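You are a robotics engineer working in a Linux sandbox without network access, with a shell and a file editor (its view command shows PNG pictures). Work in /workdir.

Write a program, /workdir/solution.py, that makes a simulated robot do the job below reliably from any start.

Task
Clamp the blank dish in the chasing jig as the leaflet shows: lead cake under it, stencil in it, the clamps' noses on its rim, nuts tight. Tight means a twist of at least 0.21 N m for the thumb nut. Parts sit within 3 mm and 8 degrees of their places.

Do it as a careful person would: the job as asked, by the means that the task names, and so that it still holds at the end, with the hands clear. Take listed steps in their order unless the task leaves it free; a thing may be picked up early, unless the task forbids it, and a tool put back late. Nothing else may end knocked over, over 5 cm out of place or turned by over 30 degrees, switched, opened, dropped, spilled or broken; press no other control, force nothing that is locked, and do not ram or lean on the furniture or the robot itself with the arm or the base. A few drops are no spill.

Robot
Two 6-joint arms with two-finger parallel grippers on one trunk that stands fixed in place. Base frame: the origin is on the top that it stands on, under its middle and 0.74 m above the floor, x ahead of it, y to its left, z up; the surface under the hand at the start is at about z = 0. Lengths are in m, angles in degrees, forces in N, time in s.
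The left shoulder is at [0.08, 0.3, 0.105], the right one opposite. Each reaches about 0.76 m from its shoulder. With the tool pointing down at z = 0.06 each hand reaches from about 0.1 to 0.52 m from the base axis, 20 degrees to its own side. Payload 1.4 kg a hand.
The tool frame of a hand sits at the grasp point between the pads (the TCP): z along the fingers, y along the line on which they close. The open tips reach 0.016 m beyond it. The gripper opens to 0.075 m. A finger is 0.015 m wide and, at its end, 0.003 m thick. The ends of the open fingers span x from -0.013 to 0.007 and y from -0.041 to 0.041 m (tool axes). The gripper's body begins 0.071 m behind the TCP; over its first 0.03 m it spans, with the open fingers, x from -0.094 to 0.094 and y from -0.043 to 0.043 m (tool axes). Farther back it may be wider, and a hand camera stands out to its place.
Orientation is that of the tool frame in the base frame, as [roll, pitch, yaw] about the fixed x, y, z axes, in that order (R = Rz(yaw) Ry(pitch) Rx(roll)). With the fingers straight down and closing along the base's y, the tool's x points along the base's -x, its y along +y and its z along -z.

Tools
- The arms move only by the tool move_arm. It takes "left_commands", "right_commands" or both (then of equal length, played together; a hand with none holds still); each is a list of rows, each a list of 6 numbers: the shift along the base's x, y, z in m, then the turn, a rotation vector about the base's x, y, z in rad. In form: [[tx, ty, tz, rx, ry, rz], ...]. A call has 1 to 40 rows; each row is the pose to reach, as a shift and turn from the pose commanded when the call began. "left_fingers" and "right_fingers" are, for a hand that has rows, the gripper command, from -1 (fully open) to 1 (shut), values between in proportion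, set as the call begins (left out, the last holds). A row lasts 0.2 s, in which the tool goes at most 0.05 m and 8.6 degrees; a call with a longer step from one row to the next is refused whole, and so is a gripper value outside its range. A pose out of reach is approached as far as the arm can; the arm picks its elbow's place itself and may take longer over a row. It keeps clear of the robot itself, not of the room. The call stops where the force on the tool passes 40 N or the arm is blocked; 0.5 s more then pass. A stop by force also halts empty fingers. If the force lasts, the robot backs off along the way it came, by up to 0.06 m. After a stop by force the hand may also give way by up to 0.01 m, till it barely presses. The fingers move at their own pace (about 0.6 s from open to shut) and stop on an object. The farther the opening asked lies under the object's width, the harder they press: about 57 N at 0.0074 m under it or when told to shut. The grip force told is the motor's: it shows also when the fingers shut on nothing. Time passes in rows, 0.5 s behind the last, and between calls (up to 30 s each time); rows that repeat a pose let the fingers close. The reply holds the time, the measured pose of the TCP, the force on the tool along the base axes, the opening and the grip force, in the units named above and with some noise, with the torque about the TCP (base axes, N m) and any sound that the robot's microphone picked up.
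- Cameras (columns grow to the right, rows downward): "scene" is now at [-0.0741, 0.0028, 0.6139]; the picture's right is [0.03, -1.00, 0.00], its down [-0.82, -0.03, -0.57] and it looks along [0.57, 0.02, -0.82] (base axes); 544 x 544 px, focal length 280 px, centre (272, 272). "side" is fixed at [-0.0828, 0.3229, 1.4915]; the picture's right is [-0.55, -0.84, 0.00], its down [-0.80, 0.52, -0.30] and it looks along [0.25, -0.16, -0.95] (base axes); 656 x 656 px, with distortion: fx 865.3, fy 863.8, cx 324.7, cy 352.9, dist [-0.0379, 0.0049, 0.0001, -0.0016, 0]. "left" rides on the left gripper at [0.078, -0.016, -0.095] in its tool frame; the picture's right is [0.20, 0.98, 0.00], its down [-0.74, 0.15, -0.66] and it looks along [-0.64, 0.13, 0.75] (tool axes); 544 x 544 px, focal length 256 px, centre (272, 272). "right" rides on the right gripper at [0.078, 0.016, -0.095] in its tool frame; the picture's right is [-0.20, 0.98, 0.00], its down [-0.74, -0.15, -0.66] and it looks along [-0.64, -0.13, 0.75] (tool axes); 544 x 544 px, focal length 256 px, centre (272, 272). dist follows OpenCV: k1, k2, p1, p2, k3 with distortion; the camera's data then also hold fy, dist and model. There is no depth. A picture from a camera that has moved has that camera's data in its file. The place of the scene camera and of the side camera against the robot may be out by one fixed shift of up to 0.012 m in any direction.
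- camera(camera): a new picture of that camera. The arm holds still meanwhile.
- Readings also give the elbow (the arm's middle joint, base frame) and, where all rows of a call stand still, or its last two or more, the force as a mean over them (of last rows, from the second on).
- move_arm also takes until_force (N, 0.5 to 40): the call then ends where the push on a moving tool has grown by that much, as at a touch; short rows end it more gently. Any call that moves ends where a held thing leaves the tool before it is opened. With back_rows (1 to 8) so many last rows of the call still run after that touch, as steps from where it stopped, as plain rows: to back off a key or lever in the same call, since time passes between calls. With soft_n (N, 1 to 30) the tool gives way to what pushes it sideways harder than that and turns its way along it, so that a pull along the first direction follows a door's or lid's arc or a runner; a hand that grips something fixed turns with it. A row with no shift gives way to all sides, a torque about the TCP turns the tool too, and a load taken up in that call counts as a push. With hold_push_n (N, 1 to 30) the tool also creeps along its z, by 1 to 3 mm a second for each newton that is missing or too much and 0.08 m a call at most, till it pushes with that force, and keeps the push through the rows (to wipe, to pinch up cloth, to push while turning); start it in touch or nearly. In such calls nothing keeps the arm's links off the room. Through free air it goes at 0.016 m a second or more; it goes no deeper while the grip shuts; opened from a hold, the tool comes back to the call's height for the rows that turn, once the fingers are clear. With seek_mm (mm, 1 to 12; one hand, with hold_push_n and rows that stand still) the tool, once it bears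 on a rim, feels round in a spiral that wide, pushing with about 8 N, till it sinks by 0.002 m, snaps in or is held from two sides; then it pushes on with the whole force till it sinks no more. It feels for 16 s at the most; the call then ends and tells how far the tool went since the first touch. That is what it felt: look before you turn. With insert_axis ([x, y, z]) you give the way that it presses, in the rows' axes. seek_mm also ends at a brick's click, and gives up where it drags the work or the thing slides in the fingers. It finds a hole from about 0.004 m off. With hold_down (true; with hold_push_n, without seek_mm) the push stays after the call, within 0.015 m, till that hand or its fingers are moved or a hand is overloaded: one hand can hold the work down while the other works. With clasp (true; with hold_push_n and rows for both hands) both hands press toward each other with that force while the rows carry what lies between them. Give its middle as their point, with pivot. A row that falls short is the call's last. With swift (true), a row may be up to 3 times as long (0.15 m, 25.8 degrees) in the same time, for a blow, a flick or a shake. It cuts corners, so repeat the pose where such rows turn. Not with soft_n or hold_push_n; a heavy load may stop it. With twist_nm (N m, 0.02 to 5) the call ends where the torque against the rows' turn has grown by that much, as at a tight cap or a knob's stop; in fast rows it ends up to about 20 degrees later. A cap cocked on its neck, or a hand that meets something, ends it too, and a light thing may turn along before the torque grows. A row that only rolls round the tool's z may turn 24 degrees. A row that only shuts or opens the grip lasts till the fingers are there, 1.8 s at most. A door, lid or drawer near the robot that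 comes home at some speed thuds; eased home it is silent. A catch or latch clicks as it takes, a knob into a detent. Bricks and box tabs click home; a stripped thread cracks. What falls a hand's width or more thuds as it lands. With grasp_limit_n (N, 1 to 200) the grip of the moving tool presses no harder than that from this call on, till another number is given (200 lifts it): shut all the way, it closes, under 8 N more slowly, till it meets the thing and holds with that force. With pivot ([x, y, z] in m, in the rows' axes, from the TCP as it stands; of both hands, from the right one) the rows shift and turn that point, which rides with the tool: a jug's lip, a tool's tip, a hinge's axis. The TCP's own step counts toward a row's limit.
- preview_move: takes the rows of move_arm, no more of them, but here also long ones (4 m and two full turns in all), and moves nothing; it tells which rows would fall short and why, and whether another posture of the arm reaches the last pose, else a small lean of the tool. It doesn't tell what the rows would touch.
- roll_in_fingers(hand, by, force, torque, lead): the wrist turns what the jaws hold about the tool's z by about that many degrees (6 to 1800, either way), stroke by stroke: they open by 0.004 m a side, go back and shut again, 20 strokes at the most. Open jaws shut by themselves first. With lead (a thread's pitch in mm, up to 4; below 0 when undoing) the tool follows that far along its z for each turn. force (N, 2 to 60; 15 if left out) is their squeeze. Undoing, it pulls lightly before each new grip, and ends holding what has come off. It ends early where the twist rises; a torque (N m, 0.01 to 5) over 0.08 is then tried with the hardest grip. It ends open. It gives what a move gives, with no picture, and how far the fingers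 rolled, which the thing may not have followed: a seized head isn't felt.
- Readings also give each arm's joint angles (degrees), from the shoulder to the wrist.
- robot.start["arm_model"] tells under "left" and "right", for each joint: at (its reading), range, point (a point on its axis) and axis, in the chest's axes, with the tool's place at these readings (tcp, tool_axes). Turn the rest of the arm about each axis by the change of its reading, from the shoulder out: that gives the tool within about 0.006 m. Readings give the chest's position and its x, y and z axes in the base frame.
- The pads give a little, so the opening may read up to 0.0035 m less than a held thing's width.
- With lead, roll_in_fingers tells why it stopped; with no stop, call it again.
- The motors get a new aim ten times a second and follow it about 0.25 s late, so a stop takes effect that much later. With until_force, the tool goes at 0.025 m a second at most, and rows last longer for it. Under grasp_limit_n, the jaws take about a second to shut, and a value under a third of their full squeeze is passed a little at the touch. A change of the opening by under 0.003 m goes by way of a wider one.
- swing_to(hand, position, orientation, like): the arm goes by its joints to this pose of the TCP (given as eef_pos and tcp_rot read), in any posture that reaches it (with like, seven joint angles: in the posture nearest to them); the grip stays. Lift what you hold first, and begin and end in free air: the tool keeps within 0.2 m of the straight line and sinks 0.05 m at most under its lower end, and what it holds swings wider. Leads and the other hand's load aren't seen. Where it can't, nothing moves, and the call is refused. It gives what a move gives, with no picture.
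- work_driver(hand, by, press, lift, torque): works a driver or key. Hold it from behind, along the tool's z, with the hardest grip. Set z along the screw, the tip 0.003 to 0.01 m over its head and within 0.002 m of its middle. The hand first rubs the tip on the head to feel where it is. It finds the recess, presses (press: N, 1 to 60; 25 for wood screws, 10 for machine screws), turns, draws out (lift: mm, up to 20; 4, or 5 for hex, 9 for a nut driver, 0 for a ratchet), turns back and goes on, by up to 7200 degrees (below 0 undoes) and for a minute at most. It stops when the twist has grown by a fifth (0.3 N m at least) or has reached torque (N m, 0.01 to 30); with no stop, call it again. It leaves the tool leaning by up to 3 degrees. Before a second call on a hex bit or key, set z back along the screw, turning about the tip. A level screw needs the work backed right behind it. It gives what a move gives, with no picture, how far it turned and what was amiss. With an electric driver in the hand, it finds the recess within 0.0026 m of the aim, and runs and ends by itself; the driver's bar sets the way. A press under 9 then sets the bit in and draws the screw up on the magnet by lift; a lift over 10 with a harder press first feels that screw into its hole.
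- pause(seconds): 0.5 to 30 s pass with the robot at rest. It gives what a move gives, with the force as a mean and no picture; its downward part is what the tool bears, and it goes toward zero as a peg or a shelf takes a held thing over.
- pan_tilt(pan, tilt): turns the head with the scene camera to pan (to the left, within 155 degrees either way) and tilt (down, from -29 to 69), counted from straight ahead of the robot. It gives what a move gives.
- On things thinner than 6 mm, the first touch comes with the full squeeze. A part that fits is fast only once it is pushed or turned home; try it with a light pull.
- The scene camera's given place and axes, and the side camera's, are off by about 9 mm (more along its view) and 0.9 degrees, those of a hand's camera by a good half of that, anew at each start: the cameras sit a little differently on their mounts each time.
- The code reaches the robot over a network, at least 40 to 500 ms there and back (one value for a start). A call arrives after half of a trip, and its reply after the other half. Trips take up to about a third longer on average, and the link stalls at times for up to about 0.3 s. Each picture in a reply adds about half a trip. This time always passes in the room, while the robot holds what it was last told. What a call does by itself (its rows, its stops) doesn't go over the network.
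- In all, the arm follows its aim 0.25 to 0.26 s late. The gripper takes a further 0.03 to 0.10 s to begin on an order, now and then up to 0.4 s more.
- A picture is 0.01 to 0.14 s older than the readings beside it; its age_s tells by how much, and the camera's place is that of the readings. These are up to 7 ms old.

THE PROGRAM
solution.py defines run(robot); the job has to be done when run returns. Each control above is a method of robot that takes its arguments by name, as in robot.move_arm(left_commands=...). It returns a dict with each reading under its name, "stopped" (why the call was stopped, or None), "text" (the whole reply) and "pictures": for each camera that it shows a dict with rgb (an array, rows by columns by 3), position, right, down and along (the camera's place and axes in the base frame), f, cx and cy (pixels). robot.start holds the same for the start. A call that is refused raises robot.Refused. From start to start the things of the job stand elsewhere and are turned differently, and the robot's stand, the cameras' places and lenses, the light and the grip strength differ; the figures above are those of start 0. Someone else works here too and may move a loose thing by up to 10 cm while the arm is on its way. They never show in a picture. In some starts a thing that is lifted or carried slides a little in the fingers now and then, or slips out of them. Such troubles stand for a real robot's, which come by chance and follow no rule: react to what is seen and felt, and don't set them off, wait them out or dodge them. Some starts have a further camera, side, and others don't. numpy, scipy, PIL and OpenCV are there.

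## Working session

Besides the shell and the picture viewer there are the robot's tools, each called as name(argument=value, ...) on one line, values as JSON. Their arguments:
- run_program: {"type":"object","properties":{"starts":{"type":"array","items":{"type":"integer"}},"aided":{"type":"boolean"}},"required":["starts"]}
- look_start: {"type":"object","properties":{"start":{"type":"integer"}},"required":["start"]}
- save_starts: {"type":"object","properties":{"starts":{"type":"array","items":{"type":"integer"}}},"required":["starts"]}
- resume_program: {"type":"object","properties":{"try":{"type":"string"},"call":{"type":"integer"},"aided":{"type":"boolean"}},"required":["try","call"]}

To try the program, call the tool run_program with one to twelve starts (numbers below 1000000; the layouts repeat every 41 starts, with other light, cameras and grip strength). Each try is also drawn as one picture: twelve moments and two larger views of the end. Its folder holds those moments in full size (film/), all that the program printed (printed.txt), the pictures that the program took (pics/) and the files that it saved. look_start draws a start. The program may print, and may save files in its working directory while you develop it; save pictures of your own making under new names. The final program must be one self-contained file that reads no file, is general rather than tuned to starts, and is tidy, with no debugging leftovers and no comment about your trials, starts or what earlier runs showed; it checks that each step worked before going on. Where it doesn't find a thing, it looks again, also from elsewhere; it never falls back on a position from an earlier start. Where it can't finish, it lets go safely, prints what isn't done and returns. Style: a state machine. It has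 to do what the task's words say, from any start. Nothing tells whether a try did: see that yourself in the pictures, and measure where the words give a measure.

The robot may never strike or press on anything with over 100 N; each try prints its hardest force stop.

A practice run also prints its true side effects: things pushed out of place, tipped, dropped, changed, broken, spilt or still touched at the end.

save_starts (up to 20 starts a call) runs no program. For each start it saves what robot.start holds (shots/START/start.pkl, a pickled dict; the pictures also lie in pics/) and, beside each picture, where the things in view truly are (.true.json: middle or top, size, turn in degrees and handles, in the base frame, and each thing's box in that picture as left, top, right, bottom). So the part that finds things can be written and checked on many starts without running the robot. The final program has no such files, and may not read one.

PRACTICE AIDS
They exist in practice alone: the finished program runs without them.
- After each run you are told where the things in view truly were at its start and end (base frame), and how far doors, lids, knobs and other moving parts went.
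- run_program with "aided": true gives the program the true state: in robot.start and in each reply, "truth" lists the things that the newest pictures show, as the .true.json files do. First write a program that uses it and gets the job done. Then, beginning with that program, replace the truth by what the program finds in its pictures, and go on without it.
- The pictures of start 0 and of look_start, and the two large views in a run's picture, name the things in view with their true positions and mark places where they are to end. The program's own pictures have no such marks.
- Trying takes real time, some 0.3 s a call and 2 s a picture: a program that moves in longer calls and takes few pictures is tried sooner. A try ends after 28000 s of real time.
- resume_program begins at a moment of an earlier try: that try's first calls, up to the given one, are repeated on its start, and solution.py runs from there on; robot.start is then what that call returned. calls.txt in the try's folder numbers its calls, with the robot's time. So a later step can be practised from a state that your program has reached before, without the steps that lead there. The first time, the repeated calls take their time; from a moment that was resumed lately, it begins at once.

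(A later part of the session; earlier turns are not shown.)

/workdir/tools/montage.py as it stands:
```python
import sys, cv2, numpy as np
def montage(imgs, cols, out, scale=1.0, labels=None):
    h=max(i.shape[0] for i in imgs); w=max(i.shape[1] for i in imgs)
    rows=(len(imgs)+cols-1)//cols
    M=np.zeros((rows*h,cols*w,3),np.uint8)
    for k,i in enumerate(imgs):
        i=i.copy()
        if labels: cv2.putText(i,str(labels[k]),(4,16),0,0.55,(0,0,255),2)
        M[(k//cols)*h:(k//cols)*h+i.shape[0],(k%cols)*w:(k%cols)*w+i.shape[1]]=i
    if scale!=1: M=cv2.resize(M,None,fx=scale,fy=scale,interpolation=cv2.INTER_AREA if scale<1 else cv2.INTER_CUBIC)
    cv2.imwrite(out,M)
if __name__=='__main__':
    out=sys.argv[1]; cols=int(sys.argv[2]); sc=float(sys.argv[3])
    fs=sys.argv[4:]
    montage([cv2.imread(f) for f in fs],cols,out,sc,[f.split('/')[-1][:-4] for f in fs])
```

```bash
cd /workdir && cat src/h_plan.py src/i_world.py src/f_space.py
```

```text
# ---------------------------------------------------------------- planning

Seat = namedtuple('Seat', 'kind pose')
Grip = namedtuple('Grip', 'tool width opening cost')
Plan = namedtuple('Plan', 'cost arm grip tool spot')
NO_PLAN = Plan(np.inf, None, None, None, None)
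Stroke = namedtuple('Stroke', 'arm grip turns')

STUDS = [flat(0, 0, turn * DEG) @ flat(STUD_CIRCLE, 0, np.pi) for turn in (0, 120, 240)]
SEATS = [Seat(kind, frame(height * MM * UP)) for kind, height in (('cake', 16), ('dish', 25.5), ('stencil', 34))] \
    + [Seat(kind, raised(stud, height * MM)) for kind, height in (('clamp', 56), ('nut', 76)) for stud in STUDS]
TURNS = frame(axes=rz(np.arange(0, 360, 15) * DEG))
PAD = np.array([-2.0, 0.0, 8.0]) * MM
HOVER = 55 * MM
RELAY_COST = 6.0
STROKE_STEP = 7.5 * DEG

# Where a part is gripped, in mm and degrees: y, the fingertips' height, the heading and the roll
# of the jaws, the part's width there, the opening and an extra cost.
GRIP_SITES = {'cake': [(0, 5.5, 0, 0, 55, 73, 0)],
              'dish': [(66.5 * side, 13, 0, -9 * side, 4.5, 28, 0) for side in (1, -1)],
              'stencil': [(0, 20, 0, 0, 20.5, 42, 0)],
              'clamp': [(0, 3, heading, 0, 19.5, 35, 0) for heading in (0, 180)]
              + [(0, 3, heading, 0, 50.5, 68, 3) for heading in (-90, 90)],
              'nut': [(0, 3.5, 0, 0, 26.3, 43, 0)]}


def grip_at(site, lean):
    y, height, heading, roll, width, opening, cost = site
    axes = rx(roll * DEG) @ downward(heading * DEG, lean * DEG)
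    lowest = ((finger_sections(0, 1)[0] - PAD) @ axes[2]).min()
    tool = frame((0, y * MM, height * MM - lowest), axes) @ frame(-PAD)
    return Grip(tool, width * MM, opening * MM, cost + (lean / 20) ** 2)


LEANS = (-40, -30, -20, -10, 0, 10, 20, 28, 35, 42, 48, 54)
GRIPS = {kind: [grip_at(site, lean) for site in sites for lean in LEANS] for kind, sites in GRIP_SITES.items()}
# Where shut fingertips press on a part to drag it, in mm: ahead of its middle, and how high.
DRAG_SITES = {'cake': (10, 14), 'dish': (45, 8), 'stencil': (46, 2), 'clamp': (0, 12), 'nut': (0, 15)}


def resting(pose):
    """A part's pose as it was seen, with the height put right if it lies on the bench."""
    return raised(pose, -pose[2, 3]) if pose[2, 3] < 11 * MM else pose


def alike(kind, pose):
    """The poses in which a part lies as it does at the given one."""
    return pose[..., None, :, :] @ (TURNS[:1] if kind == 'clamp' else TURNS)


def backed(tool, height):
    """The tool lifted off its work, and drawn back a little where it reaches far over the table."""
    along = tool[..., :3, 2] * [1, 1, 0]
    slanted = (np.linalg.norm(along, axis=-1) > 0.4) & (tool[..., 2, 3] < 45 * MM)
    return shifted(tool, height * (UP - 0.6 * along * slanted[..., None]))


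def posture_cost(q):
    margins = np.maximum(np.minimum(q - LOWEST, HIGHEST - q), 1e-3)
    cost = ((4 * DEG / margins) ** 2).sum(-1) + (q[..., 4] / DEG / 50) ** 2 + (q[..., 5] / DEG / 130) ** 2
    return np.where(usable(q), cost + (12 * DEG / margins[..., 2]) ** 2, np.inf)


def holding_costs(arm, grips, poses, blocks=None):
    """What it costs to hold a part at each pose with each grip; without blocks, by reach alone."""
    costs = []
    for grip in grips:
        tools = poses @ grip.tool
        low, high = arm.joints_for(tools), arm.joints_for(backed(tools, HOVER))
        cost = (posture_cost(low) + posture_cost(high)) / 2 + grip.cost
        able = np.isfinite(cost)
        if blocks is not None and able.any():
            space = Space(arm, blocks, grip.opening)
            gap, height, body = np.minimum(space.clearance(low[able]), space.clearance(high[able]) - 3 * MM)
            cramp = (7 * MM / np.maximum(gap, 1e-6)) ** 2 + (np.maximum(30 * MM - body, 0) / (7 * MM)) ** 2
            cost[able] += np.where((gap > 1.5 * MM) & (height > 0.5 * MM) & (body > 0), cramp, np.inf)
        costs.append(cost)
    return np.array(costs)


def relay_spots(world, part):
    """Free places on the bench around the jig."""
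    local = np.array(list(itertools.product(np.arange(-0.28, 0.26, 0.035), np.arange(-0.47, 0.48, 0.035), [0.0])))
    places = apply(world.jig, local)
    return frame(places[gaps(world.blocks(but=part), places + 8 * MM * UP) > RADII[part.kind] + 25 * MM])


def plan_move(world, part, goal):
    """The cheapest way to take a part to its goal, straight or by putting it down and gripping anew."""
    kind, poses, picks, puts = part.kind, alike(part.kind, resting(part.pose)), {}, {}
    blocks = {arm: world.blocks(but=part, mover=arm) for arm in world.arms}
    for arm in world.arms:
        costs = holding_costs(arm, GRIPS[kind], poses, blocks[arm])
        finals = holding_costs(arm, GRIPS[kind], alike(kind, goal), blocks[arm]).min(1)
        for index, (grip, cost, final) in enumerate(zip(GRIPS[kind], costs, finals)):
            tools = poses @ grip.tool
            cost = cost + 0.3 * np.linalg.norm(arm.joints_for(backed(tools, HOVER)) - arm.joints, axis=1)
            cost += sum(2.0 for tried in part.failures if tried.arm is arm and tried.grip is grip)
            if np.isfinite(cost.min()):
                picks[arm, index] = Plan(cost.min(), arm, grip, tools[cost.argmin()], None)
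            if np.isfinite(final) and (kind != 'clamp' or grip.width < 30 * MM):
                puts[arm, index] = final + (np.linalg.norm(grip.tool[:2, 2]) / 0.42) ** 4
    plans = [picks[key]._replace(cost=picks[key].cost + puts[key]) for key in picks if key in puts]
    best = min(plans, key=lambda plan: plan.cost, default=NO_PLAN)
    relay_cost = RELAY_COST * (1 + part.relays)
    if not picks or not puts or best.cost < relay_cost + min(p.cost for p in picks.values()) + min(puts.values()):
        return best

    def relay_costs(spots, checked):
        """For each spot and turn, the cost of coming by it, and for each pick that of getting there."""
        turned = spots[:, None] @ TURNS
        stay = {(arm, index): holding_costs(arm, [GRIPS[kind][index]], turned, blocks[arm] if checked else None)[0]
                for arm, index in {**picks, **puts}}
        first = np.array([picks[key].cost + stay[key] for key in picks])
        second = np.min([puts[key] + stay[key] for key in puts], 0)
        detour = sum(np.linalg.norm(spots[:, :2, 3] - end[:2, 3], axis=1) for end in (part.pose, goal))
        second = second if kind == 'clamp' else second.min(1, keepdims=True)
        return first.min(0) + second + relay_cost + 2 * detour[:, None], first

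    spots = relay_spots(world, part)
    hopes = relay_costs(spots, False)[0].min(1)
    for tried, index in enumerate(np.argsort(hopes)):
        if hopes[index] + 0.2 * tried >= best.cost:
            break
        (totals,), first = relay_costs(spots[index:index + 1], True)
        turn = totals.argmin()
        if totals[turn] < best.cost:
            pick = list(picks.values())[first[:, 0, turn].argmin()]
            best = pick._replace(cost=totals[turn], spot=spots[index] @ TURNS[turn])
    return best


def plan_drag(world, part):
    """The cheapest way to drag a part that cannot be gripped to where it can."""
    best, pose, (ahead, height) = NO_PLAN, resting(part.pose), DRAG_SITES[part.kind]
    presses = [grip_at((0, height, 0, 0, 0, 0, 0), lean) for lean in LEANS]
    blocks = {arm: world.blocks(but=part, mover=arm) for arm in world.arms}
    for way, length in itertools.product(TURNS[::2, :3, 0], (50 * MM, 90 * MM)):
        start, spot = frame(pose[:3, 3] + ahead * MM * way), shifted(pose, length * way)
        track = np.linspace(pose[:3, 3], spot[:3, 3], 6) + 8 * MM * UP
        room = gaps(world.blocks(but=part), track) - RADII[part.kind]
        if room.min() < min(room[0], 10 * MM) - 1 * MM or not on_bench(world.jig, spot[:3, 3] + 60 * MM * way):
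            continue
        later = min(holding_costs(arm, GRIPS[part.kind], alike(part.kind, spot), blocks[arm]).min() for arm in world.arms)
        for arm in world.arms if later < best.cost else ():
            costs = later + sum(holding_costs(arm, presses, end @ TURNS, blocks[arm])
                                for end in (start, shifted(start, length * way)))
            index, turn = np.unravel_index(costs.argmin(), costs.shape)
            if costs.min() < best.cost:
                best = Plan(costs.min(), arm, presses[index], start @ TURNS[turn] @ presses[index].tool, spot)
    return best


def nearest_spot(world, arm, part, grip):
    """A free spot close by on which the arm can put down what it holds."""
    spots, blocks = relay_spots(world, part), world.blocks(part, arm)
    hopes = holding_costs(arm, [grip], spots[:, None] @ TURNS)[0].min(1) + [20 * apart(arm.pose, spot) for spot in spots]
    spots = spots[np.argsort(hopes)[:30]]
    costs = holding_costs(arm, [grip], spots[:, None] @ TURNS, blocks)[0] + [[20 * apart(arm.pose, spot)] for spot in spots]
    if not np.isfinite(costs.min()):
        raise Trouble(f'there is no place to put the {part.kind} down')
    index, turn = np.unravel_index(costs.argmin(), costs.shape)
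    return spots[index] @ TURNS[turn]


def plan_stroke(world, nut, place):
    """The arm, the grip and the headings, in clockwise order, that turn a nut best."""
    turns, options = np.arange(2 * np.pi, -2 * np.pi, -STROKE_STEP), []
    poses = frame(place, rz(turns))
    for arm in world.arms:
        blocks = world.blocks(but=nut, mover=arm)
        for lean in range(-30, 36, 5):
            grip = grip_at((0, 0, 0, 0, 26.3, 44, 0), lean)
            q = arm.joints_for(poses @ grip.tool)
            able = usable(q, 5 * DEG) & usable(arm.joints_for(raised(poses @ grip.tool, 28 * MM)), 1 * DEG) \
                & (q[:, 2] > 30 * DEG)
            able[able] = (Space(arm, blocks, grip.opening).clearance(q[able]).T > [4.5 * MM, 0, 15 * MM]).all(1)
            for (run,) in ndimage.find_objects(ndimage.label(able)[0]):
                spare = max(run.stop - run.start - 28, 0) // 2
                run = slice(run.start + spare, run.stop - spare)
                options.append((3 * (run.stop - run.start) - abs(lean), Stroke(arm, grip, turns[run])))
    options = [option for option in options if len(option[1].turns) > 4]
    if not options:
        raise Trouble('no arm can turn the nut')
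    return max(options, key=lambda option: option[0])[1]


def steepness(camera, place):
    """The sine of the angle at which a camera looks down on a place."""
    return unit(camera[..., :3, 3] - place)[..., 2]


def viewpoints(space, target, near, far, count=2500):
    """Free joints from which the hand's camera has the target in the open part of its picture."""
    arm, (x, y, _) = space.arm, target - base_of(space.arm.name)
    heading, lean, roll = RANDOM.uniform([-100, -30, -20], [100, 45, 20], (count, 3)).T * DEG
    axes = downward(np.arctan2(y, x) + heading, lean) @ rx(roll)
    sight = unit(RANDOM.uniform([-0.2, -0.5, 1], [0.2, -0.25, 1], (count, 3))) * RANDOM.uniform(near, far, (count, 1))
    q = arm.joints_for(frame(target - np.einsum('nij,nj->ni', axes, apply(arm.mount, sight)), axes))
    q = q[usable(q, 6 * DEG) & (q[:, 2] > 35 * DEG)][:300]
    return q[space.room(q) > 30 * MM]


# ---------------------------------------------------------------- what is known

SURE = 0.42
# Only a large part shows how far away it is, and so how high it lies.
HEIGHT_SPREADS = {'cake': 3 * MM, 'dish': 5 * MM, 'stencil': 5 * MM, 'clamp': 1 * MM, 'nut': 1 * MM}


class Part:
    def __init__(self, kind, fit, distance):
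        self.kind, self.pose, self.quality, self.distance = kind, level(fit.pose), fit.quality, distance
        self.seat, self.failures, self.misses, self.relays = None, [], 0, 0
        self.turned, self.idle, self.tightenings = 0.0, [], 0

    @property
    def worth(self):
        return self.quality * RADII[self.kind] ** 0.5 / (0.5 + self.distance)


class World:
    """The places of the jig, the leaflet and the parts, as last seen."""

    def __init__(self, arms):
        self.arms, self.parts = arms, []
        self.jig = self.leaflet = None
        self.parking = {arm: arm.joints for arm in arms}

    def fixtures(self):
        blocks = MAST + BASES
        if self.jig is not None:
            blocks += jig_blocks(self.jig) + [slab(self.jig, (425, 900), (-2000, 2000), (0, 2000))]
        return blocks + (leaflet_blocks(self.leaflet) if self.leaflet is not None else [])

    def blocks(self, but=None, mover=None):
        """The obstacles for an arm, with the other one parked."""
        blocks = self.fixtures() + [HEAD]
        for part in self.parts:
            blocks += part_blocks(part.kind, resting(part.pose)) if part is not but else []
        for arm in self.arms:
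            if mover not in (None, arm):
                blocks += [block._replace(radius=block.radius + SELF_MARGIN, half=block.half + SELF_MARGIN * UP)
                           for block in arm_blocks(arm.name, self.parking[arm])]
        return blocks

    def limbs(self, but=None):
        return [block for arm in self.arms if arm is not but for block in arm_blocks(arm.name, inverse(arm.name, arm.pose))]

    def loose(self, kind):
        return [part for part in self.parts if part.kind == kind and part.seat is None]

    def seated(self, index):
        return next((part for part in self.parts if part.seat == index), None)

    def screened(self, view, but, jig=None):
        """The view with the parts that may stand in front of the wanted one, and with the jig where it shows."""
        view, shift = copy.copy(view), np.eye(4) if jig is None else jig @ inv(self.jig)
        for part in self.parts:
            if part is not but and (part.distance < 0.3 or part.kind == 'dish'):
                view.screens = view.screens + SCREENS[part.kind].moved(shift @ part.pose).solids
        if jig is not None:
            view.screens = view.screens + JIG.moved(jig).solids
        return view

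    def locate(self, view, part, reach):
        """Looks for a loose part near its expected place, and tells whether it is there."""
        view, shape, rise = self.screened(view, part), SHAPES[part.kind], HEIGHT_SPREADS[part.kind]
        spread = spread_of(part.kind, reach, rise, 0.7 * DEG, 15 * DEG)

        def around(pose, turns, distance):
            heights = (0, -1.5 * rise, 1.5 * rise) if RADII[part.kind] > 50 * MM else (0,)
            poses = [resting(level(pose)) @ flat(0, 0, turn * DEG, height) for turn in turns for height in heights]
            return view.search(shape, poses, view.span(pose, distance), spread, keep=8)

        fit = around(part.pose, range(0, 360, 10) if part.kind == 'clamp' else [0], reach)
        if part.kind == 'clamp' and fit.count:
            fit = best_of([fit] + [around(fit.pose, range(end - 8, end + 9, 4), 14 * MM) for end in (0, 180)])
        self.last = fit  #DEV
        if fit.quality > SURE and fit.share > 0.4:
            part.pose, part.quality, part.distance = level(fit.pose), 1.0, view.distance(fit.pose)
            return True
        return False

    def take_in(self, view, looker=None, keep=None):
        """Brings the loose parts up to date with a picture, unless they were seen from nearer by."""
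        view = view.without([outline_of(block) for block in self.fixtures() + self.limbs(looker)])
        for part in list(self.parts):
            if part.seat is None and part is not keep and view.distance(part.pose) < min(part.distance, 0.25):
                shape = SHAPES[part.kind]
                seen = len(self.screened(view, part).edges(shape, part.pose)[0])
                if seen > 0.85 * len(shape.seen_from((inv(part.pose) @ view.pose)[:3, 3])) \
                        and not self.locate(view, part, 25 * MM):
                    self.parts.remove(part)
        for kind, fit in find_parts(view, self.jig):
            new = Part(kind, fit, view.distance(fit.pose))
            same = [part for part in self.parts if apart(part.pose, fit.pose) < max(RADII[kind], RADII[part.kind])
                    + 0.03 * max(new.distance, part.distance) * (part.kind == kind)]
            if all(part is not keep and part.seat is None and new.worth > part.worth for part in same):
                self.parts = [part for part in self.parts if part not in same] + [new]


# ---------------------------------------------------------------- obstacles

Block = namedtuple('Block', 'pose half ring radius')


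def slab(pose, xs, ys, zs):
    """A box between the given limits in mm."""
    low, high = np.array([xs, ys, zs]).T * MM
    return Block(pose @ frame((low + high) / 2), (high - low) / 2, 0.0, 0.0)


def drum(pose, radius, zs, ring=0):
    """An upright cylinder; with ring, a tube of that radius whose wall is twice radius thick."""
    return slab(pose, (0, 0), (0, 0), zs)._replace(ring=ring * MM, radius=radius * MM)


def outline_of(block):
    corners = np.array(list(itertools.product((-1, 1), repeat=3))) * block.half
    circle = rz(np.arange(0, 360, 30) * DEG)[:, :, 0] * (block.ring + block.radius)
    return apply(block.pose, (corners[:, None] + circle).reshape(-1, 3))


def gaps(blocks, points):
    """The distance from each point to the nearest of the blocks."""
    into = np.array([inv(block.pose)[:3] for block in blocks], np.float32)
    sizes = np.array([[*block.half, block.ring, block.radius] for block in blocks], np.float32)
    local = points.astype(np.float32) @ into[:, :, :3].reshape(-1, 3).T + into[:, :, 3].ravel()
    beyond = np.abs(local.reshape(*points.shape[:-1], -1, 3)) - sizes[:, :3]
    side = np.sqrt(np.maximum(beyond[..., 0], 0) ** 2 + np.maximum(beyond[..., 1], 0) ** 2)
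    side, height = np.abs(side - sizes[:, 3]) - sizes[:, 4], beyond[..., 2]
    return np.where((side > 0) & (height > 0), np.sqrt(side ** 2 + height ** 2), np.maximum(side, height)).min(-1)


def base_blocks(name):
    base = flat(*base_of(name)[:2])
    return [slab(base, (-37, 37), (-101, 101), (0, 20)), drum(base, 42, (0, 70)), drum(base, 56, (70, 145))]


def jig_blocks(jig):
    blocks = [drum(jig, 122, (0, 16)), slab(jig, (-12, 12), (-141, 141), (0, 10))]
    for turn in (0, 120, 240):
        post = jig @ flat(0, 0, turn * DEG)
        blocks += [slab(post, (79, 116), (-17, 17), (0, 51)), slab(post, (102, 116.5), (-17, 17), (51, 63)),
                   drum(post @ flat(STUD_CIRCLE, 0), 3, (51, 86))]
    return blocks


def leaflet_blocks(leaflet):
    board = leaflet @ frame((-96.5 * MM, 0, 0), ry(29 * DEG))
    return [slab(board, (-8, 25), (-222, 222), (0, 312)), slab(leaflet, (-20, 105), (-222, 222), (0, 130))]


def part_blocks(kind, pose):
    return {'cake': [drum(pose, 28, (0, 14))],
            'dish': [drum(pose, 3, (0, 31), ring=67), drum(pose, 64, (0, 8))],
            'stencil': [drum(pose, 60.5, (0, 2)), drum(pose, 11, (0, 36))],
            'clamp': [slab(pose, (-26, 25), (-10, 10), (0, 12))],
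            'nut': [drum(pose, 14, (0, 15))]}[kind]


def arm_blocks(name, q):
    shoulder, elbow, forearm, _, tool = link_frames(name, q)
    return [drum(shoulder, 38, (-30, 220)), drum(elbow @ frame(axes=rx(90 * DEG)), 50, (-48, 48)),
            slab(elbow, (-100, -22), (-45, 45), (-30, 285)), slab(forearm, (-92, 38), (-38, 38), (0, 112)),
            drum(tool @ frame((-44 * MM, 0, 0)), 42, (-180, -100)), slab(tool, (-96, 8), (-62, 62), (-105, -45)),
            slab(tool, (-60, 8), (-52, 52), (-45, 16)), slab(tool, (8, 100), (-34, 34), (-130, -80))]


MAST = [drum(np.eye(4), 60, (0, 34)), drum(np.eye(4), 48, (34, 85)), drum(frame(axes=ry(-5.5 * DEG)), 28, (85, 520))]
HEAD = drum(frame(axes=ry(-5.5 * DEG)), 110, (520, 700))
BASES = base_blocks('left') + base_blocks('right')
SELF_MARGIN = 12 * MM


class Space:
    """Tells how far an arm, and what it carries, stays from the obstacles and from the table."""

    def __init__(self, arm, blocks, opening, carried=()):
        self.arm, self.blocks = arm, blocks
        self.hand = np.vstack([np.reshape(carried, (-1, 4)), hand_balls(arm.name, round(opening / MM))])

    def clearance(self, joints):
        """The gaps to the nearest obstacle, to the table and to the robot's body, for each row of joints.

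        The robot guards its body by its readings, so that gap is reckoned without the errors.
        """
        if not len(joints):
            return np.zeros((3, 0))
        arm, count = self.arm, len(self.hand)
        centres, radii = arm_balls(arm.name, joints, self.hand)
        shoulder = link_frames(arm.name, joints)[0]
        hand = (centres[:, :count] - shoulder[:, None, :3, 3]) @ shoulder[:, :3, :3]
        hand[..., 2] -= np.clip(hand[..., 2], 0, UPPER_ARM)
        body = [(np.linalg.norm(hand, axis=2) - radii[:count]).min(1) - 36 * MM,
                (gaps(BASES, centres) - radii).min(1) - SELF_MARGIN]
        body += [0.6 * (np.abs(joints - q) @ LEVERS - 35 * MM) for q in arm.barred]
        centres = apply(arm.stand(arm.errors), arm_balls(arm.name, joints + arm.offsets(joints, arm.errors), self.hand)[0])
        return np.array([(gaps(self.blocks, centres) - radii).min(1), (centres[..., 2] - radii).min(1), np.min(body, 0)])

    def room(self, joints):
        """The clearance in transit, where the table may bear parts that were not seen."""
        return (self.clearance(joints) - [[0], [32 * MM], [0]]).min(0)

    def route(self, goal, margin=20 * MM, count=300):
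        """A free way from the arm's joints to the goal, straight or over random waypoints."""
        ends = np.array([self.arm.joints, goal])
        end_places, end_room = self.arm.pose_at(ends)[:, :3, 3], self.room(ends)

        def length(a, b):
            return np.linalg.norm((a - b) * LEVERS, axis=-1)

        def passable(a, b):
            steps = np.linspace(a, b, int(np.abs(b - a) @ LEVERS / (15 * MM)) + 2)
            away = np.linalg.norm(self.arm.pose_at(steps)[:, None, :3, 3] - end_places, axis=2)
            return np.all(self.room(steps) >= np.minimum(margin, (end_room - 2 * MM + 0.15 * away).min(1)))

        def way_to(node, tree):
            nearest = sorted(tree[1:], key=lambda way: length(way[-1], node))[:2]
            return next((way + [node] for way in tree[:1] + nearest if passable(way[-1], node)), None)

        if passable(*ends):
            return [goal]
        nodes = ends[0] + np.clip(RANDOM.uniform(-0.3, 1.3, (count, 1)), 0, 1) * (ends[1] - ends[0])
        nodes += RANDOM.uniform([-30, -55, -25, -35, -20, -40], [30, 0, 40, 15, 20, 40], (count, 6)) \
            * RANDOM.uniform(0.15, 1, (count, 1)) * DEG
        nodes = np.vstack([nodes[usable(nodes)]] + [np.r_[end[0], TUCKED] for end in ends])
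        nodes = nodes[self.room(nodes) >= min(margin, end_room.min() + 5 * MM)]
        trees = [[[end]] for end in ends]
        for node in nodes[np.argsort(length(nodes, ends[0]) + length(nodes, ends[1]))]:
            out, back = ways = [way_to(node, tree) for tree in trees]
            if out and back:
                return out[1:] + back[-2::-1]
            for tree, way in zip(trees, ways):
                tree += [way] if way else []
        if margin > 10 * MM:
            return self.route(goal, 10 * MM, 2 * count)
        raise Trouble(f'the {self.arm.name} arm finds no free way')
```

```bash
cd /workdir && cat src/a_geometry.py src/b_shapes.py
```

```text
import contextlib
import copy
import itertools
import re
from collections import namedtuple
from functools import lru_cache, partial

import cv2
import numpy as np
from scipy import ndimage
from scipy.optimize import least_squares
from scipy.spatial import ConvexHull
from scipy.spatial.transform import Rotation

MM = 0.001
DEG = np.pi / 180
UP = np.array([0.0, 0.0, 1.0])
RANDOM = np.random.default_rng(0)


class Trouble(Exception):
    """A step did not work out and has to be tried anew."""


# ---------------------------------------------------------------- geometry

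def turn_about(axis, angle):
    """The rotation about a base axis, for one angle or an array of them."""
    i, j = (axis + 1) % 3, (axis + 2) % 3
    axes = np.zeros(np.shape(angle) + (3, 3))
    axes[..., axis, axis] = 1
    axes[..., i, i] = axes[..., j, j] = np.cos(angle)
    axes[..., j, i], axes[..., i, j] = np.sin(angle), -np.sin(angle)
    return axes


rx, ry, rz = (partial(turn_about, axis) for axis in range(3))


def unit(v):
    v = np.asarray(v, float)
    return v / np.maximum(np.linalg.norm(v, axis=-1, keepdims=True), 1e-12)


def wrap(a, period=2 * np.pi):
    return (a + period / 2) % period - period / 2


def frame(position=(0, 0, 0), axes=np.eye(3)):
    pose = np.zeros(np.broadcast_shapes(np.shape(position)[:-1], np.shape(axes)[:-2]) + (4, 4))
    pose[..., :3, 3], pose[..., :3, :3], pose[..., 3, 3] = position, axes, 1
    return pose


def flat(x, y, yaw=0.0, z=0.0):
    return frame((x, y, z), rz(yaw))


def inv(pose):
    return frame(-pose[:3, :3].T @ pose[:3, 3], pose[:3, :3].T)


def apply(pose, points):
    """Points of a body at one pose, or at each of an array of poses."""
    points = np.asarray(points)
    position = pose[..., :3, 3] if min(pose.ndim - 1, points.ndim) == 1 else pose[..., None, :3, 3]
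    return points @ np.swapaxes(pose[..., :3, :3], -1, -2) + position


def twist(x):
    return frame(x[:3], cv2.Rodrigues(np.asarray(x[3:6], float))[0])


def turn_of(axes):
    return Rotation.from_matrix(axes).as_rotvec()


def untwist(pose):
    return np.r_[pose[:3, 3], turn_of(pose[:3, :3])]


def shifted(pose, shift):
    return frame(pose[..., :3, 3] + shift, pose[..., :3, :3])


def raised(pose, height):
    return shifted(pose, height * UP)


def between(a, b, share):
    turn = cv2.Rodrigues(share * turn_of(b[:3, :3] @ a[:3, :3].T))[0]
    return frame(a[:3, 3] + share * (b[:3, 3] - a[:3, 3]), turn @ a[:3, :3])


def yaw_of(pose):
    return np.arctan2(pose[..., 1, 0], pose[..., 0, 0])


def level(pose):
    return frame(pose[:3, 3], rz(yaw_of(pose)))


def tilt_of(pose):
    return np.arccos(np.clip(pose[2, 2], -1, 1))


def apart(a, b):
    """Distance of two poses as seen from above."""
    return np.linalg.norm(a[:2, 3] - b[:2, 3])


def downward(yaw, lean=0.0):
    """Tool axes with the camera looking towards yaw and the fingers leaning that way."""
    return rz(yaw) @ ry(np.pi - lean)


# ---------------------------------------------------------------- shapes

class Shape:
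    """Edge samples of a body, and the convex solids that may hide them.

    A row holds a point, the edge's direction, the normals of the two faces that meet
    there, and whether the edge also shows where it is no outline.
    """

    def __init__(self, rows=(), solids=()):
        self.rows = np.reshape(np.asarray(rows, float), (-1, 13))
        self.solids = list(solids)

    def __add__(self, other):
        return Shape(np.vstack([self.rows, other.rows]), self.solids + other.solids)

    def moved(self, pose):
        axes, rows = pose[:3, :3], self.rows.copy()
        rows[:, :12] = (rows[:, :12].reshape(-1, 3) @ axes.T).reshape(-1, 12)
        rows[:, :3] += pose[:3, 3]
        normals = [s[:, :3] @ axes.T for s in self.solids]
        return Shape(rows, [np.c_[n, s[:, 3] - n @ pose[:3, 3]] for n, s in zip(normals, self.solids)])

    def seen_from(self, eye):
        rows = self.rows
        sight = eye - rows[:, :3]
        first, second = (rows[:, 6:9] * sight).sum(1) > 0, (rows[:, 9:12] * sight).sum(1) > 0
        rows = rows[(first != second) | (first & second & (rows[:, 12] > 0))]
        return rows[~hidden(rows[:, :3], eye, self.solids)]


def hidden(points, eye, solids, swell=-0.2 * MM):
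    """Tells for each point whether one of the solids lies between it and the eye."""
    out = np.zeros(len(points), bool)
    length = np.linalg.norm(eye - points, axis=1)
    rays = (eye - points) / length[:, None]
    for faces in solids:
        height, rate = points @ faces[:, :3].T + faces[:, 3] - swell, rays @ faces[:, :3].T
        reach = -height / np.where(np.abs(rate) < 1e-9, 1e-9, rate)
        enter = np.where(rate < 0, reach, -np.inf).max(1)
        leave = np.where(rate >= 0, reach, np.inf).min(1)
        out |= (leave > np.maximum(enter, 0) + 0.25 * MM) & (enter < length)
    return out


def solid(points):
    return np.unique(np.round(ConvexHull(points).equations, 7), axis=0)


def edge(a, b, first, second, count, crease=True):
    a, b = np.asarray(a, float), np.asarray(b, float)
    shares = 0.1 + 0.8 * (np.arange(count) + 0.5) / max(count, 1)
    return [np.r_[a + (b - a) * t, unit(b - a), first, second, crease] for t in shares]


def prism(outline, foot, top, counts, upright, foot_edges=True, bevel=0.1):
    """An upright prism over an anticlockwise outline, bevelled at its top; sizes in mm."""
    corners, foot, top, bevel = np.c_[outline, np.zeros(len(outline))] * MM, foot * MM, top * MM, bevel * MM
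    sides = list(zip(corners, np.roll(corners, -1, 0)))
    normals = [unit(np.cross(b - a, UP)) for a, b in sides]
    rows, points = [], []
    for i, ((a, b), normal) in enumerate(zip(sides, normals)):
        inner, outer = top * UP - bevel * normal, (top - bevel) * UP
        rows += edge(a + inner, b + inner, UP, unit(UP + normal), counts[i], False)
        rows += edge(a + outer, b + outer, unit(UP + normal), normal, counts[i])
        rows += edge(a + foot * UP, b + foot * UP, -UP, normal, counts[i] * foot_edges)
        rows += edge(a + foot * UP, a + top * UP, normals[i - 1], normal, upright)
        inset = bevel * (normal + normals[i - 1]) / (1 + normal @ normals[i - 1])
        points += [a + foot * UP, a + outer, a - inset + top * UP]
    return Shape(rows, [solid(points)])


def box(x0, x1, y0, y1, *rest):
    return prism([[x0, y0], [x1, y0], [x1, y1], [x0, y1]], *rest)


def lathe(profile, count, upright=0, filled=True, creases=True):
    """A body of revolution with a profile of (radius, height) points; sizes in mm."""
    def at(v, a):
        return np.array([v[0] * np.cos(a), v[0] * np.sin(a), v[1]])

    profile = np.array(profile) * MM
    steps = np.diff(profile, axis=0)
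    normals = unit(np.c_[steps[:, 1], -steps[:, 0]])
    rows = [np.r_[at(profile[i], a), -np.sin(a), np.cos(a), 0, at(normals[i - 1], a), at(normals[i], a), creases]
            for i in range(1, len(profile) - 1) for a in np.arange(count) * 2 * np.pi / count]
    for i, normal in enumerate(normals):
        if normal[0] > 0.9 and steps[i, 1] > 4 * MM:
            for a in np.arange(0, 360, 10) * DEG:
                rows += edge(at(profile[i], a), at(profile[i + 1], a),
                             at(normal, a - 5 * DEG), at(normal, a + 5 * DEG), upright, False)
    corners = [at(v, a) for v in profile for a in np.arange(0, 360, 18) * DEG]
    return Shape(rows, [solid(corners)] if filled else [])


def loft(near, far, count, cap=0):
    """The solid between two quadrilaterals, of which only the outline shows."""
    middle = np.vstack([near, far]).mean(0)
    normals, rows = [], []
    for i, j in zip(range(4), (1, 2, 3, 0)):
        normal = unit(np.cross(far[j] - near[i], far[i] - near[j]))
        normals.append(normal * np.sign(normal @ (near[i] + near[j] + far[i] + far[j] - 4 * middle)))
    for i, j in zip(range(4), (1, 2, 3, 0)):
        rows += edge(near[i], far[i], normals[i - 1], normals[i], count, False)
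        rows += edge(near[i], near[j], UP, normals[i], cap, False)
    return Shape(rows, [solid(np.vstack([near, far]))])


# Cross-sections of a finger in mm: tool z, its two x and its two distances from the jaw.
FINGER = np.array([[14.33, 5.99, -6.15, 0.0, 2.81], [-12.3, 6.01, -29.03, 0.72, 7.53],
                   [-52.0, 6.27, -65.02, 3.56, 23.91]])
TIP = FINGER[0][0] * MM


def finger_sections(width, side):
    return [np.array([[x * MM, side * (width / 2 + y * MM), z * MM]
                      for x, y in ((front, inner), (front, outer), (back, outer), (back, inner))])
            for z, front, back, inner, outer in FINGER]


def fingers_shape(width):
    shape = Shape()
    for side in (1, -1):
        tip, knee, root = finger_sections(width, side)
        shape += loft(tip, knee, 16, 4) + loft(knee, root, 16)
    return shape


PLATE_RADIUS, PLATE_TOP = 122 * MM, 13.9 * MM
STUD_CIRCLE, STUD_TOP, PAD_TOP = 88.2 * MM, 86 * MM, 55.9 * MM


def jig_shape():
    """The jig, with its x axis through the block that faces the leaflet."""
    shape = lathe([[0, 0], [122, 0], [122, 13.9], [0, 13.9]], 120)
    shape += lathe([[33.5, 13.9], [33.5, 19.3], [29.8, 19.3], [29.8, 13.9]], 40, filled=False)
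    post = box(78.9, 116, -16.4, 16.4, 13.9, 50.6, [8] * 4, 8, False)
    post += box(102.4, 116, -10.7, 10.7, 50.6, 55.9, [5] * 4, 0, False)
    for y in (10.7, -16.9):
        post += box(102.4, 116.2, y, y + 6.2, 50.6, 62.9, [4, 1, 4, 1], 3, False)
    post += lathe([[2.9, 50.6], [2.9, 85], [1.9, 86], [0, 86]], 14, 10, creases=False).moved(flat(STUD_CIRCLE, 0))
    lug = box(117, 140.2, -11.8, 11.8, 0, 6.2, [4, 5, 4, 0], 0)
    for piece, turns in ((post, (0, 120, 240)), (lug, (90, 270))):
        for turn in turns:
            shape += piece.moved(flat(0, 0, turn * DEG))
    return shape


def leaflet_shape():
    """The outline of the leaflet's board, which leans back along x."""
    corners = np.array([[-96.5, 210, 0], [-96.5, -210, 0], [50, -210, 265], [50, 210, 265]]) * MM
    face = unit(np.cross(corners[1] - corners[0], corners[2] - corners[1]))
    return Shape([row for a, b in zip(corners, np.roll(corners, -1, 0)) for row in edge(a, b, face, -face, 30)])


def bore(radius, top, count=20):
    return lathe([[radius + 1, top], [radius, top], [radius, top - 2]], count, filled=False)


def rounded(profile, count, upright):
    return lathe(profile, count, upright, creases=False)


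def wall(section, pieces=18):
    """The convex pieces of a ring with the given cross-section in mm."""
    step = 2 * np.pi / pieces
    points = np.array([(radius, 0, height) for radius, height in section]) * MM
    return [solid(np.vstack([points @ rz(k * step), points @ rz((k + 1) * step)])) for k in range(pieces)]


JIG, LEAFLET = jig_shape(), leaflet_shape()
SHAPES = {
    'cake': rounded([[0, 0], [27, 0], [28, 1], [28, 13], [27, 14], [0, 14]], 72, 3),
    'dish': rounded([[0, 1], [62, 3], [66, 8], [70, 30], [69.5, 30.8], [0, 30.8]], 90, 4)
    + lathe([[68, 30.8], [67.2, 30.8], [64, 8]], 90, filled=False, creases=False),
    'stencil': rounded([[0, 0.6], [60.3, 0.6], [60.3, 2.4], [0, 2.4]], 90, 0)
    + rounded([[0, 2.4], [8.3, 2.4], [9.6, 27], [10.6, 29.5], [10.6, 35], [9.8, 36], [0, 36]], 24, 6),
    'clamp': prism([[24.5, -4.1], [24.5, 4.1], [12.3, 10], [-26.15, 10], [-26.15, -10], [12.3, -10]],
                   -0.25, 12.3, [4, 6, 14, 8, 14, 6], 3, bevel=0.8) + bore(5.2, 12.3),
    'nut': rounded([[0, 0], [12.4, 0], [13.9, 1.5], [13.9, 14], [12.65, 15.25], [0, 15.25]], 48, 4) + bore(4.1, 15.25),
}
# What of each part hides other things: the dish is hollow.
SCREENS = {**SHAPES, 'dish': Shape(solids=rounded([[0, 1], [62, 3], [64, 6.5], [0, 6.5]], 0, 0).solids
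                                   + wall([(63, 3), (66.5, 8), (70.5, 30.8), (67.7, 30.8), (64.5, 8)]))}
```

```bash
cd /workdir && ls runs/ | tail -20; grep -n -E "plan stencil|pressed|dragged|>>|not located|locate " runs/020_start20/notes.txt | sed -n 1,80p | cut -c1-230
```

```text
019_start2
019_start3
019_start4
019_start5
019_start6
019_start7
019_start8
019_start9
020_start1
020_start11
020_start12
020_start15
020_start19
020_start2
020_start20
020_start28
020_start3
020_start6
020_start7
020_start8
24:38 t153 locate 38 [481.2 589.3  -2.3] [ 0.  0. -0.] off [-3.8  0.3 -2.3] yaw 0 tilt 0
26:40 t160 locate [481.4 588.4  -2.1] [0. 0. 0.] off [-3.6 -0.6 -2.1] yaw 0 tilt 0
48:73 t214 locate 73 [396.  427.4  -3.2] [0. 0. 0.] off [-0.  -1.6 -3.7] yaw -0 tilt 0
50:75 t219 locate [395.3 425.7  -1.9] [0. 0. 0.] off [-0.7 -3.3 -2.4] yaw -0 tilt 0
82:112 t300 plan stencil left [696.1 468.9  16. ] [-180.   48. -165.] 20.8 0.0 [659.2 470.8   0. ] [ 0.  0. -0.]
83:114 t312 locate 114 [748.5 472.8  -0.3] [0. 0. 0.] off [-2.5  2.8 -0.3] yaw 0 tilt 0
85:>> drag: the left arm does not reach [0.69 0.47 0.02]
89:117 t324 plan stencil left [695.5 470.9  16. ] [-180.   48. -165.] 20.2 0.0 [658.5 472.8   0. ] [0. 0. 0.]
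90:119 t326 locate 119 [747.1 473.4   0.8] [0. 0. 0.] off [-3.9  3.4  0.8] yaw 0 tilt 0
92:124 t341 pressed [-10.1  -1.8  -0.4] [ 0.  -2.7 -0.3] [-10.7, -3.4, -2.1]
93:125 t347 dragged [-5.4 -5.3  7.9] [ 0.4 -1.8 -0.6] [11.9, 1.8, -1.3]
96:128 t351 plan stencil left [650.5 471.6  34.7] [ 180.   42. -165.] 16.0 0.0205 False
97:130 t355 not located 130
100:130 t355 plan stencil left [692.7 467.6  16. ] [-180.   48. -165.] 17.0 0.0 [655.7 469.4   0. ] [ 0.  0. -0.]
101:132 t360 locate 132 [748.  470.1  -0.5] [0. 0. 0.] off [-2.   0.1 -0.5] yaw 0 tilt 0
103:137 t373 pressed [-3.6 -0.5 -0.5] [-0.1 -1.6 -0.2] [-11.6, -3.0, -2.8]
104:138 t378 dragged [-4.2 -5.5  6.8] [ 0.4 -1.6 -0.7] [12.7, 2.0, -1.4]
107:141 t383 plan stencil left [651.4 468.3  34.7] [ 180.   42. -165.] 16.0 0.0205 False
108:143 t386 not located 143
111:143 t386 plan stencil left [692.9 467.5  16. ] [-180.   48. -165.] 17.0 0.0 [655.9 469.4   0. ] [0. 0. 0.]
112:145 t391 locate 145 [748.1 470.   -0.5] [0. 0. 0.] off [-1.9 -0.  -0.5] yaw 0 tilt 0
114:151 t409 pressed [-3.4 -0.7 -2.8] [ 0.1 -1.3 -0.2] [-13.0, -3.7, -0.5]
115:152 t414 dragged [-4.7 -3.4  7.6] [ 0.6 -2.2 -0.3] [11.8, 2.0, -0.8]
118:155 t420 plan stencil left [651.5 468.2  34.7] [-180.   42. -165.] 16.0 0.0205 False
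119:157 t424 not located 157
122:157 t424 plan stencil left [693.8 467.7  16. ] [-180.   48. -165.] 17.2 0.0 [656.8 469.6   0. ] [0. 0. 0.]
123:159 t430 locate 159 [748.7 470.4  -0.4] [0. 0. 0.] off [-2.3  0.4 -0.4] yaw 0 tilt 0
125:165 t446 pressed [-1.5  0.7 -3.6] [-0.2 -0.1 -0. ] [-7.2, -2.4, -1.7]
126:166 t451 dragged [-1.1 -2.8  3. ] [ 0.3 -1.2 -0.4] [12.1, 1.9, -1.4]
129:169 t456 plan stencil left [652.  468.6  34.7] [-180.   42. -165.] 16.0 0.0205 False
130:171 t460 not located 171
133:171 t460 plan stencil left [690.7 467.2  16. ] [-180.   48. -165.] 16.7 0.0 [653.8 469.1   0. ] [0. 0. 0.]
134:173 t465 locate 173 [745.3 469.4  -1. ] [0. 0. 0.] off [-2.7 -0.6 -1. ] yaw 0 tilt 0
136:178 t480 pressed [-3.2 -1.5  1.2] [ 0.  -0.9 -0.1] [-0.4, -0.7, 3.5]
137:179 t486 dragged [-3.7 -5.3  6.1] [ 0.5 -2.1 -0.4] [11.8, 1.6, -0.7]
140:182 t491 plan stencil left [648.7 467.7  34.7] [ 180.   42. -165.] 16.0 0.0205 False
141:184 t495 not located 184
144:184 t495 plan stencil left [690.1 467.4  16. ] [-180.   48. -165.] 16.7 0.0 [653.2 469.2   0. ] [ 0.  0. -0.]
145:186 t499 locate 186 [744.4 469.5  -0.9] [0. 0. 0.] off [-2.6 -0.5 -0.9] yaw 0 tilt 0
147:191 t514 pressed [-2.1  1.3  0.5] [-0.3 -0.8  0. ] [-0.8, 1.1, 3.9]
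148:192 t520 dragged [-3.3 -5.3  5.5] [ 0.2 -1.6 -0.5] [10.7, 2.3, -1.3]
151:195 t525 plan stencil left [647.8 467.8  34.7] [-180.   42. -165.] 16.0 0.0205 False
152:197 t528 not located 197
155:197 t528 plan stencil left [689.3 466.8  16. ] [-180.   48. -165.] 16.6 0.0 [652.3 468.7   0. ] [ 0.  0. -0.]
156:199 t533 locate 199 [743.7 469.3  -1. ] [0. 0. 0.] off [-2.3 -0.7 -1. ] yaw 0 tilt 0
158:204 t550 pressed [-2.3 -1.4 -2.1] [ 0.2 -0.4 -0.1] [8.8, 3.3, 1.3]
159:205 t555 dragged [-4.4 -6.7  7.2] [ 0.6 -1.9 -0.3] [11.7, 2.7, -1.3]
162:208 t560 plan stencil left [647.1 467.5  34.7] [-180.   42. -165.] 15.9 0.0205 False
163:210 t564 not located 210
166:210 t564 plan stencil left [696.3 468.4  16. ] [-180.   48. -165.] 21.1 0.0 [659.4 470.3   0. ] [ 0.  0. -0.]
167:212 t568 locate 212 [752.1 471.2  -0.3] [0. 0. 0.] off [-1.9  0.2 -0.3] yaw 0 tilt 0
229:264 t782 plan stencil left [696.5 467.   16. ] [-180.   48. -165.] 20.2 0.0 [659.6 468.9   0. ] [ 0.  0. -0.]
230:266 t787 locate 266 [752.  470.7  -0.4] [0. 0. 0.] off [-2.  -0.3 -0.4] yaw 0 tilt 0
272:>> No stencil was found that can be picked up.
274:>> Not done: a stencil is not in its place; a clamp is not in its place; a clamp is not in its place; a clamp is not in its place; a nut is not in its place; a nut is not in its place; a nut is not in its place.
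```

```bash
cd /workdir && grep -n -E "plan stencil|pressed|dragged|>>|not located" runs/020_start15/notes.txt | cut -c1-230; echo; grep -n -E "plan |pressed|dragged|>>|not located" runs/020_start3/notes.txt | cut -c1-200 | head -40; echo; grep -n -E "pressed|dragged|>>|not located" runs/020_start6/notes.txt | cut -c1-200; ls runs/020_start20 runs/020_start20/film; sed -n 1,60p tools/an.py
```

```text
65:82 t281 plan stencil left [722.2 339.5  16. ] [180.  48. 180.] 16.6 0.0 [691.3 361.5   0. ] [ 0.  0. -0.]
68:90 t304 pressed [-6.9 -1.3  5.6] [ 0.1 -2.6  0.1] [5.5, -0.6, 5.7]
69:91 t311 dragged [-9.5 -5.7 10.8] [ 1.1 -3.4  0.4] [13.1, 0.0, -1.2]
72:94 t317 plan stencil left [683.  365.7  34.7] [-180.   42.  180.] 15.9 0.0205 False
73:96 t321 not located 96
84:109 t368 plan stencil left [717.8 341.1  16. ] [180.  48. 180.] 16.5 0.0 [687.  363.1   0. ] [ 0.  0. -0.]
87:115 t395 pressed [-3.8 -1.2  2. ] [-0.  -1.3  0.2] [-2.7, -0.9, 3.8]
88:116 t401 dragged [-9.3 -7.1 10.6] [ 1.1 -3.3  0.6] [13.5, -0.6, -0.4]
91:119 t407 plan stencil left [680.5 365.1  34.7] [180.  42. 180.] 15.9 0.0205 False
92:121 t411 not located 121
104:127 t428 plan stencil left [716.5 340.9  16. ] [180.  48. 180.] 16.4 0.0 [685.6 362.9   0. ] [0. 0. 0.]
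107:132 t444 pressed [-4.5  1.   2.3] [-0.  -1.4  0.1] [1.5, 0.3, 4.7]
108:133 t451 dragged [-6.5 -5.2  6. ] [ 0.4 -2.   0.3] [14.2, 1.0, -1.1]
111:136 t457 plan stencil left [679.5 365.3  34.7] [ 180.   42. -180.] 15.9 0.0205 False
112:138 t461 not located 138
121:142 t472 plan stencil left [717.5 343.2  16. ] [180.  48. 180.] 16.5 0.0 [686.7 365.2   0. ] [ 0.  0. -0.]
124:150 t497 pressed [-3.4  2.4  1.2] [-0.2 -1.1 -0.1] [2.4, 1.2, 4.2]
125:151 t504 dragged [-5.  -4.4  4.2] [ 0.6 -1.9  0.4] [11.9, 0.3, -1.5]
128:154 t510 plan stencil left [676.4 363.8  34.7] [180.  42. 180.] 15.9 0.0205 False
129:156 t514 not located 156
135:158 t518 plan stencil left [751.7 320.4  33.3] [180.  54. 180.] 25.9 0.0205 [416.4 420.6   0. ] [ 0.  0. 15.]
146:179 t568 plan stencil left [416.6 422.7  34.3] [-180.     0.  -149.8] 1.3 0.0205 False
360:>> The dish is clamped in the jig.

23:38 t139 plan cake left [360.8 230.2  19.8] [ 180.    0. -165.] 2.8 0.055 False
50:67 t198 plan dish left [126.6 120.4  27.2] [171.   0. 135.] 0.9 0.0045000000000000005 False
74:94 t256 plan stencil left [221.7 335.3  34.3] [180.   0. 135.] 1.5 0.0205 False
103:126 t314 plan clamp right [ 122.7 -211.5   26.3] [180.   0. 180.] 11.1 0.0 [ 202.7 -166.5    0. ] [ 0.   0.  21.8]
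114:146 t372 plan clamp left [161.  -90.1  18.5] [180.   20.   90.9] 4.7 0.0195 False
137:172 t442 plan clamp left [ 263.4 -121.5   18.2] [180.   10.  116.7] 2.4 0.0195 False
163:199 t498 plan clamp right [ 404.5 -197.5   17.3] [180.    0.  155.5] 2.6 0.0195 False
189:236 t581 plan nut right [ 515.1 -440.    19. ] [180.  28. 165.] 6.3 0.0263 False
296:>> insert: the nut does not go onto the stud
314:364 t808 plan nut right [ 473.8 -355.3   19. ] [180.  20. 165.] 3.4 0.0263 False
352:402 t882 plan nut right [ 375.4 -331.5   18.7] [-180.   10. -180.] 1.4 0.0263 False
395:>> The dish is clamped in the jig.

259:325 t674 not located 325
311:>> The dish is clamped in the jig.
runs/020_start20:
calls.txt
film
film.png
log.pkl
notes.txt
pics
printed.txt
solution.py

runs/020_start20/film:
00_0s.png
01_46s.png
02_116s.png
03_138s.png
04_191s.png
05_270s.png
06_336s.png
07_476s.png
08_678s.png
09_752s.png
10_810s.png
11_955s.png
import sys, glob, pickle, types
def load_src(pattern='src/[a-z]_*.py'):
    m = types.ModuleType('S'); src = ''.join(open(f).read() for f in sorted(glob.glob('/workdir/' + pattern)))
    exec(compile('VERBOSE=False\nVIEWS=[]\n' + src, 'S', 'exec'), m.__dict__); return m
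S = load_src(); globals().update({k: v for k, v in S.__dict__.items() if not k.startswith('__')})
np.set_printoptions(precision=2, suppress=True, linewidth=220)
def rpose(r, h): return frame(r[h + '_eef_pos'], Rotation.from_euler('xyz', r[h + '_tcp_rot'], degrees=True).as_matrix())
def jac(h, q):
    T = forward(h, q); J = np.zeros((6, 6))
    for i in range(6):
        U = forward(h, q + 1e-6 * np.eye(6)[i]); J[:3, i] = (U - T)[:3, 3] / 1e-6; J[3:, i] = turn_of(U[:3, :3] @ T[:3, :3].T) / 1e-6
    return J
def moves(log, h):
    aim = rpose(log[0][2], h); q = inverse(h, aim); out = []
    for i, (c, a, r, p) in enumerate(log):
        if c == 'swing_to' and a['hand'] == h: aim = frame(a['position'], Rotation.from_euler('xyz', a['orientation'], degrees=True).as_matrix())
        elif c == 'move_arm' and h + '_commands' in a:
            x = np.array(a[h + '_commands'][-1]); aim = frame(aim[:3, 3] + x[:3], Rotation.from_rotvec(x[3:]).as_matrix() @ aim[:3, :3])
        else: continue
        q1 = inverse(h, rpose(r, h))
        out.append(dict(i=i, aim=inverse(h, aim), q=q1, dq=q1 - q, tau=jac(h, q1).T @ np.r_[r[h + '_contact_force'], r[h + '_torque']], r=r, a=a)); q = q1
    return out
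from montage import montage
def getview(run, D, index):
    v = [v for v in D['views'] if v['index'] == index][0]
    pic = dict(D['log'][index][3][v['name']]); pic['rgb'] = cv2.imread(picfile(run, D, index))[..., ::-1].copy()
    view = View(pic, v['pose']); view.blocked[385:] = True; view.tool = v['pose'] @ inv(v['mount']); view.joints = v['joints']; view.name = v['name']
    view.screens = fingers_shape(v['width']).moved(view.tool).solids; view.truth = D['log'][index][2].get('truth'); view.width = v['width']; view.index = index
    return view
def draw(view, items=(), z=2, roi=None):
    im = cv2.resize(np.ascontiguousarray(view.rgb[..., ::-1]), None, fx=z, fy=z, interpolation=cv2.INTER_CUBIC)
    for shape, pose, col in items:
        for u, v in view.edges(shape, pose)[1]: cv2.circle(im, (int(((u + 0.5) * z - 0.5) * 16), int(((v + 0.5) * z - 0.5) * 16)), 14, col, -1, cv2.LINE_AA, 4)
    if roi is not None:
        u, v, s = map(int, roi); im = np.pad(im, ((s * z, s * z), (s * z, s * z), (0, 0)))[max(v, 0) * z:(max(v, 0) + 2 * s) * z, max(u, 0) * z:(max(u, 0) + 2 * s) * z]
    return np.ascontiguousarray(im)

def picfile(run, D, index):
    name = D['log'][index][1]['camera']; calls = [i for i, l in enumerate(D['log']) if l[0] == 'camera' and l[1]['camera'] == name]
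    files = sorted(glob.glob(f'{run}/pics/*_{name}.png'), key=lambda f: int(f.split('/')[-1].split('_')[0]))
    return files[len(files) - len(calls) + calls.index(index)]
def loadrun(run): return pickle.load(open(run + '/log.pkl', 'rb'))

NAMES={'lead cake':'cake','blank dish':'dish','scale stencil':'stencil','strap clamp':'clamp','thumb nut':'nut'}
class FakeArm(Arm):
    def __init__(s,name,r=None):
        s.name=name; s.errors=np.zeros(11); s.mount=MOUNTS[name]; s.barred=[]; s.home=np.array([0.5,25,78,76,0,0])*DEG; s.q=np.r_[70*DEG*SIDES[name],TUCKED] if r is None else inverse(name, rpose(r,name))
    joints=property(lambda s:s.q)
def readings_at(D, index):
    return next(l[2] for l in D['log'][index::-1] if 'left_eef_pos' in l[2])
def world_at(D, index, st=None):
    st = st or [s for s in D['states'] if s['n']<=index][-1]
    arms=[FakeArm(n, readings_at(D,index)) for n in SIDES]
    for a in arms: a.errors = np.r_[st['arms'][a.name]['errors'],0,0][:11]; a.home=st['arms'][a.name]['home']
    w=World(arms); w.jig, w.leaflet = st['jig'], st['leaflet']
    return w, st
def sceneview(run, D, index, error=np.eye(4)):
    pic = dict(D['log'][index][3]['scene']); pic['rgb'] = cv2.imread(picfile(run, D, index))[..., ::-1].copy()
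    v = View(pic); v.pose = error @ v.pose; v.index = index
    return v
```

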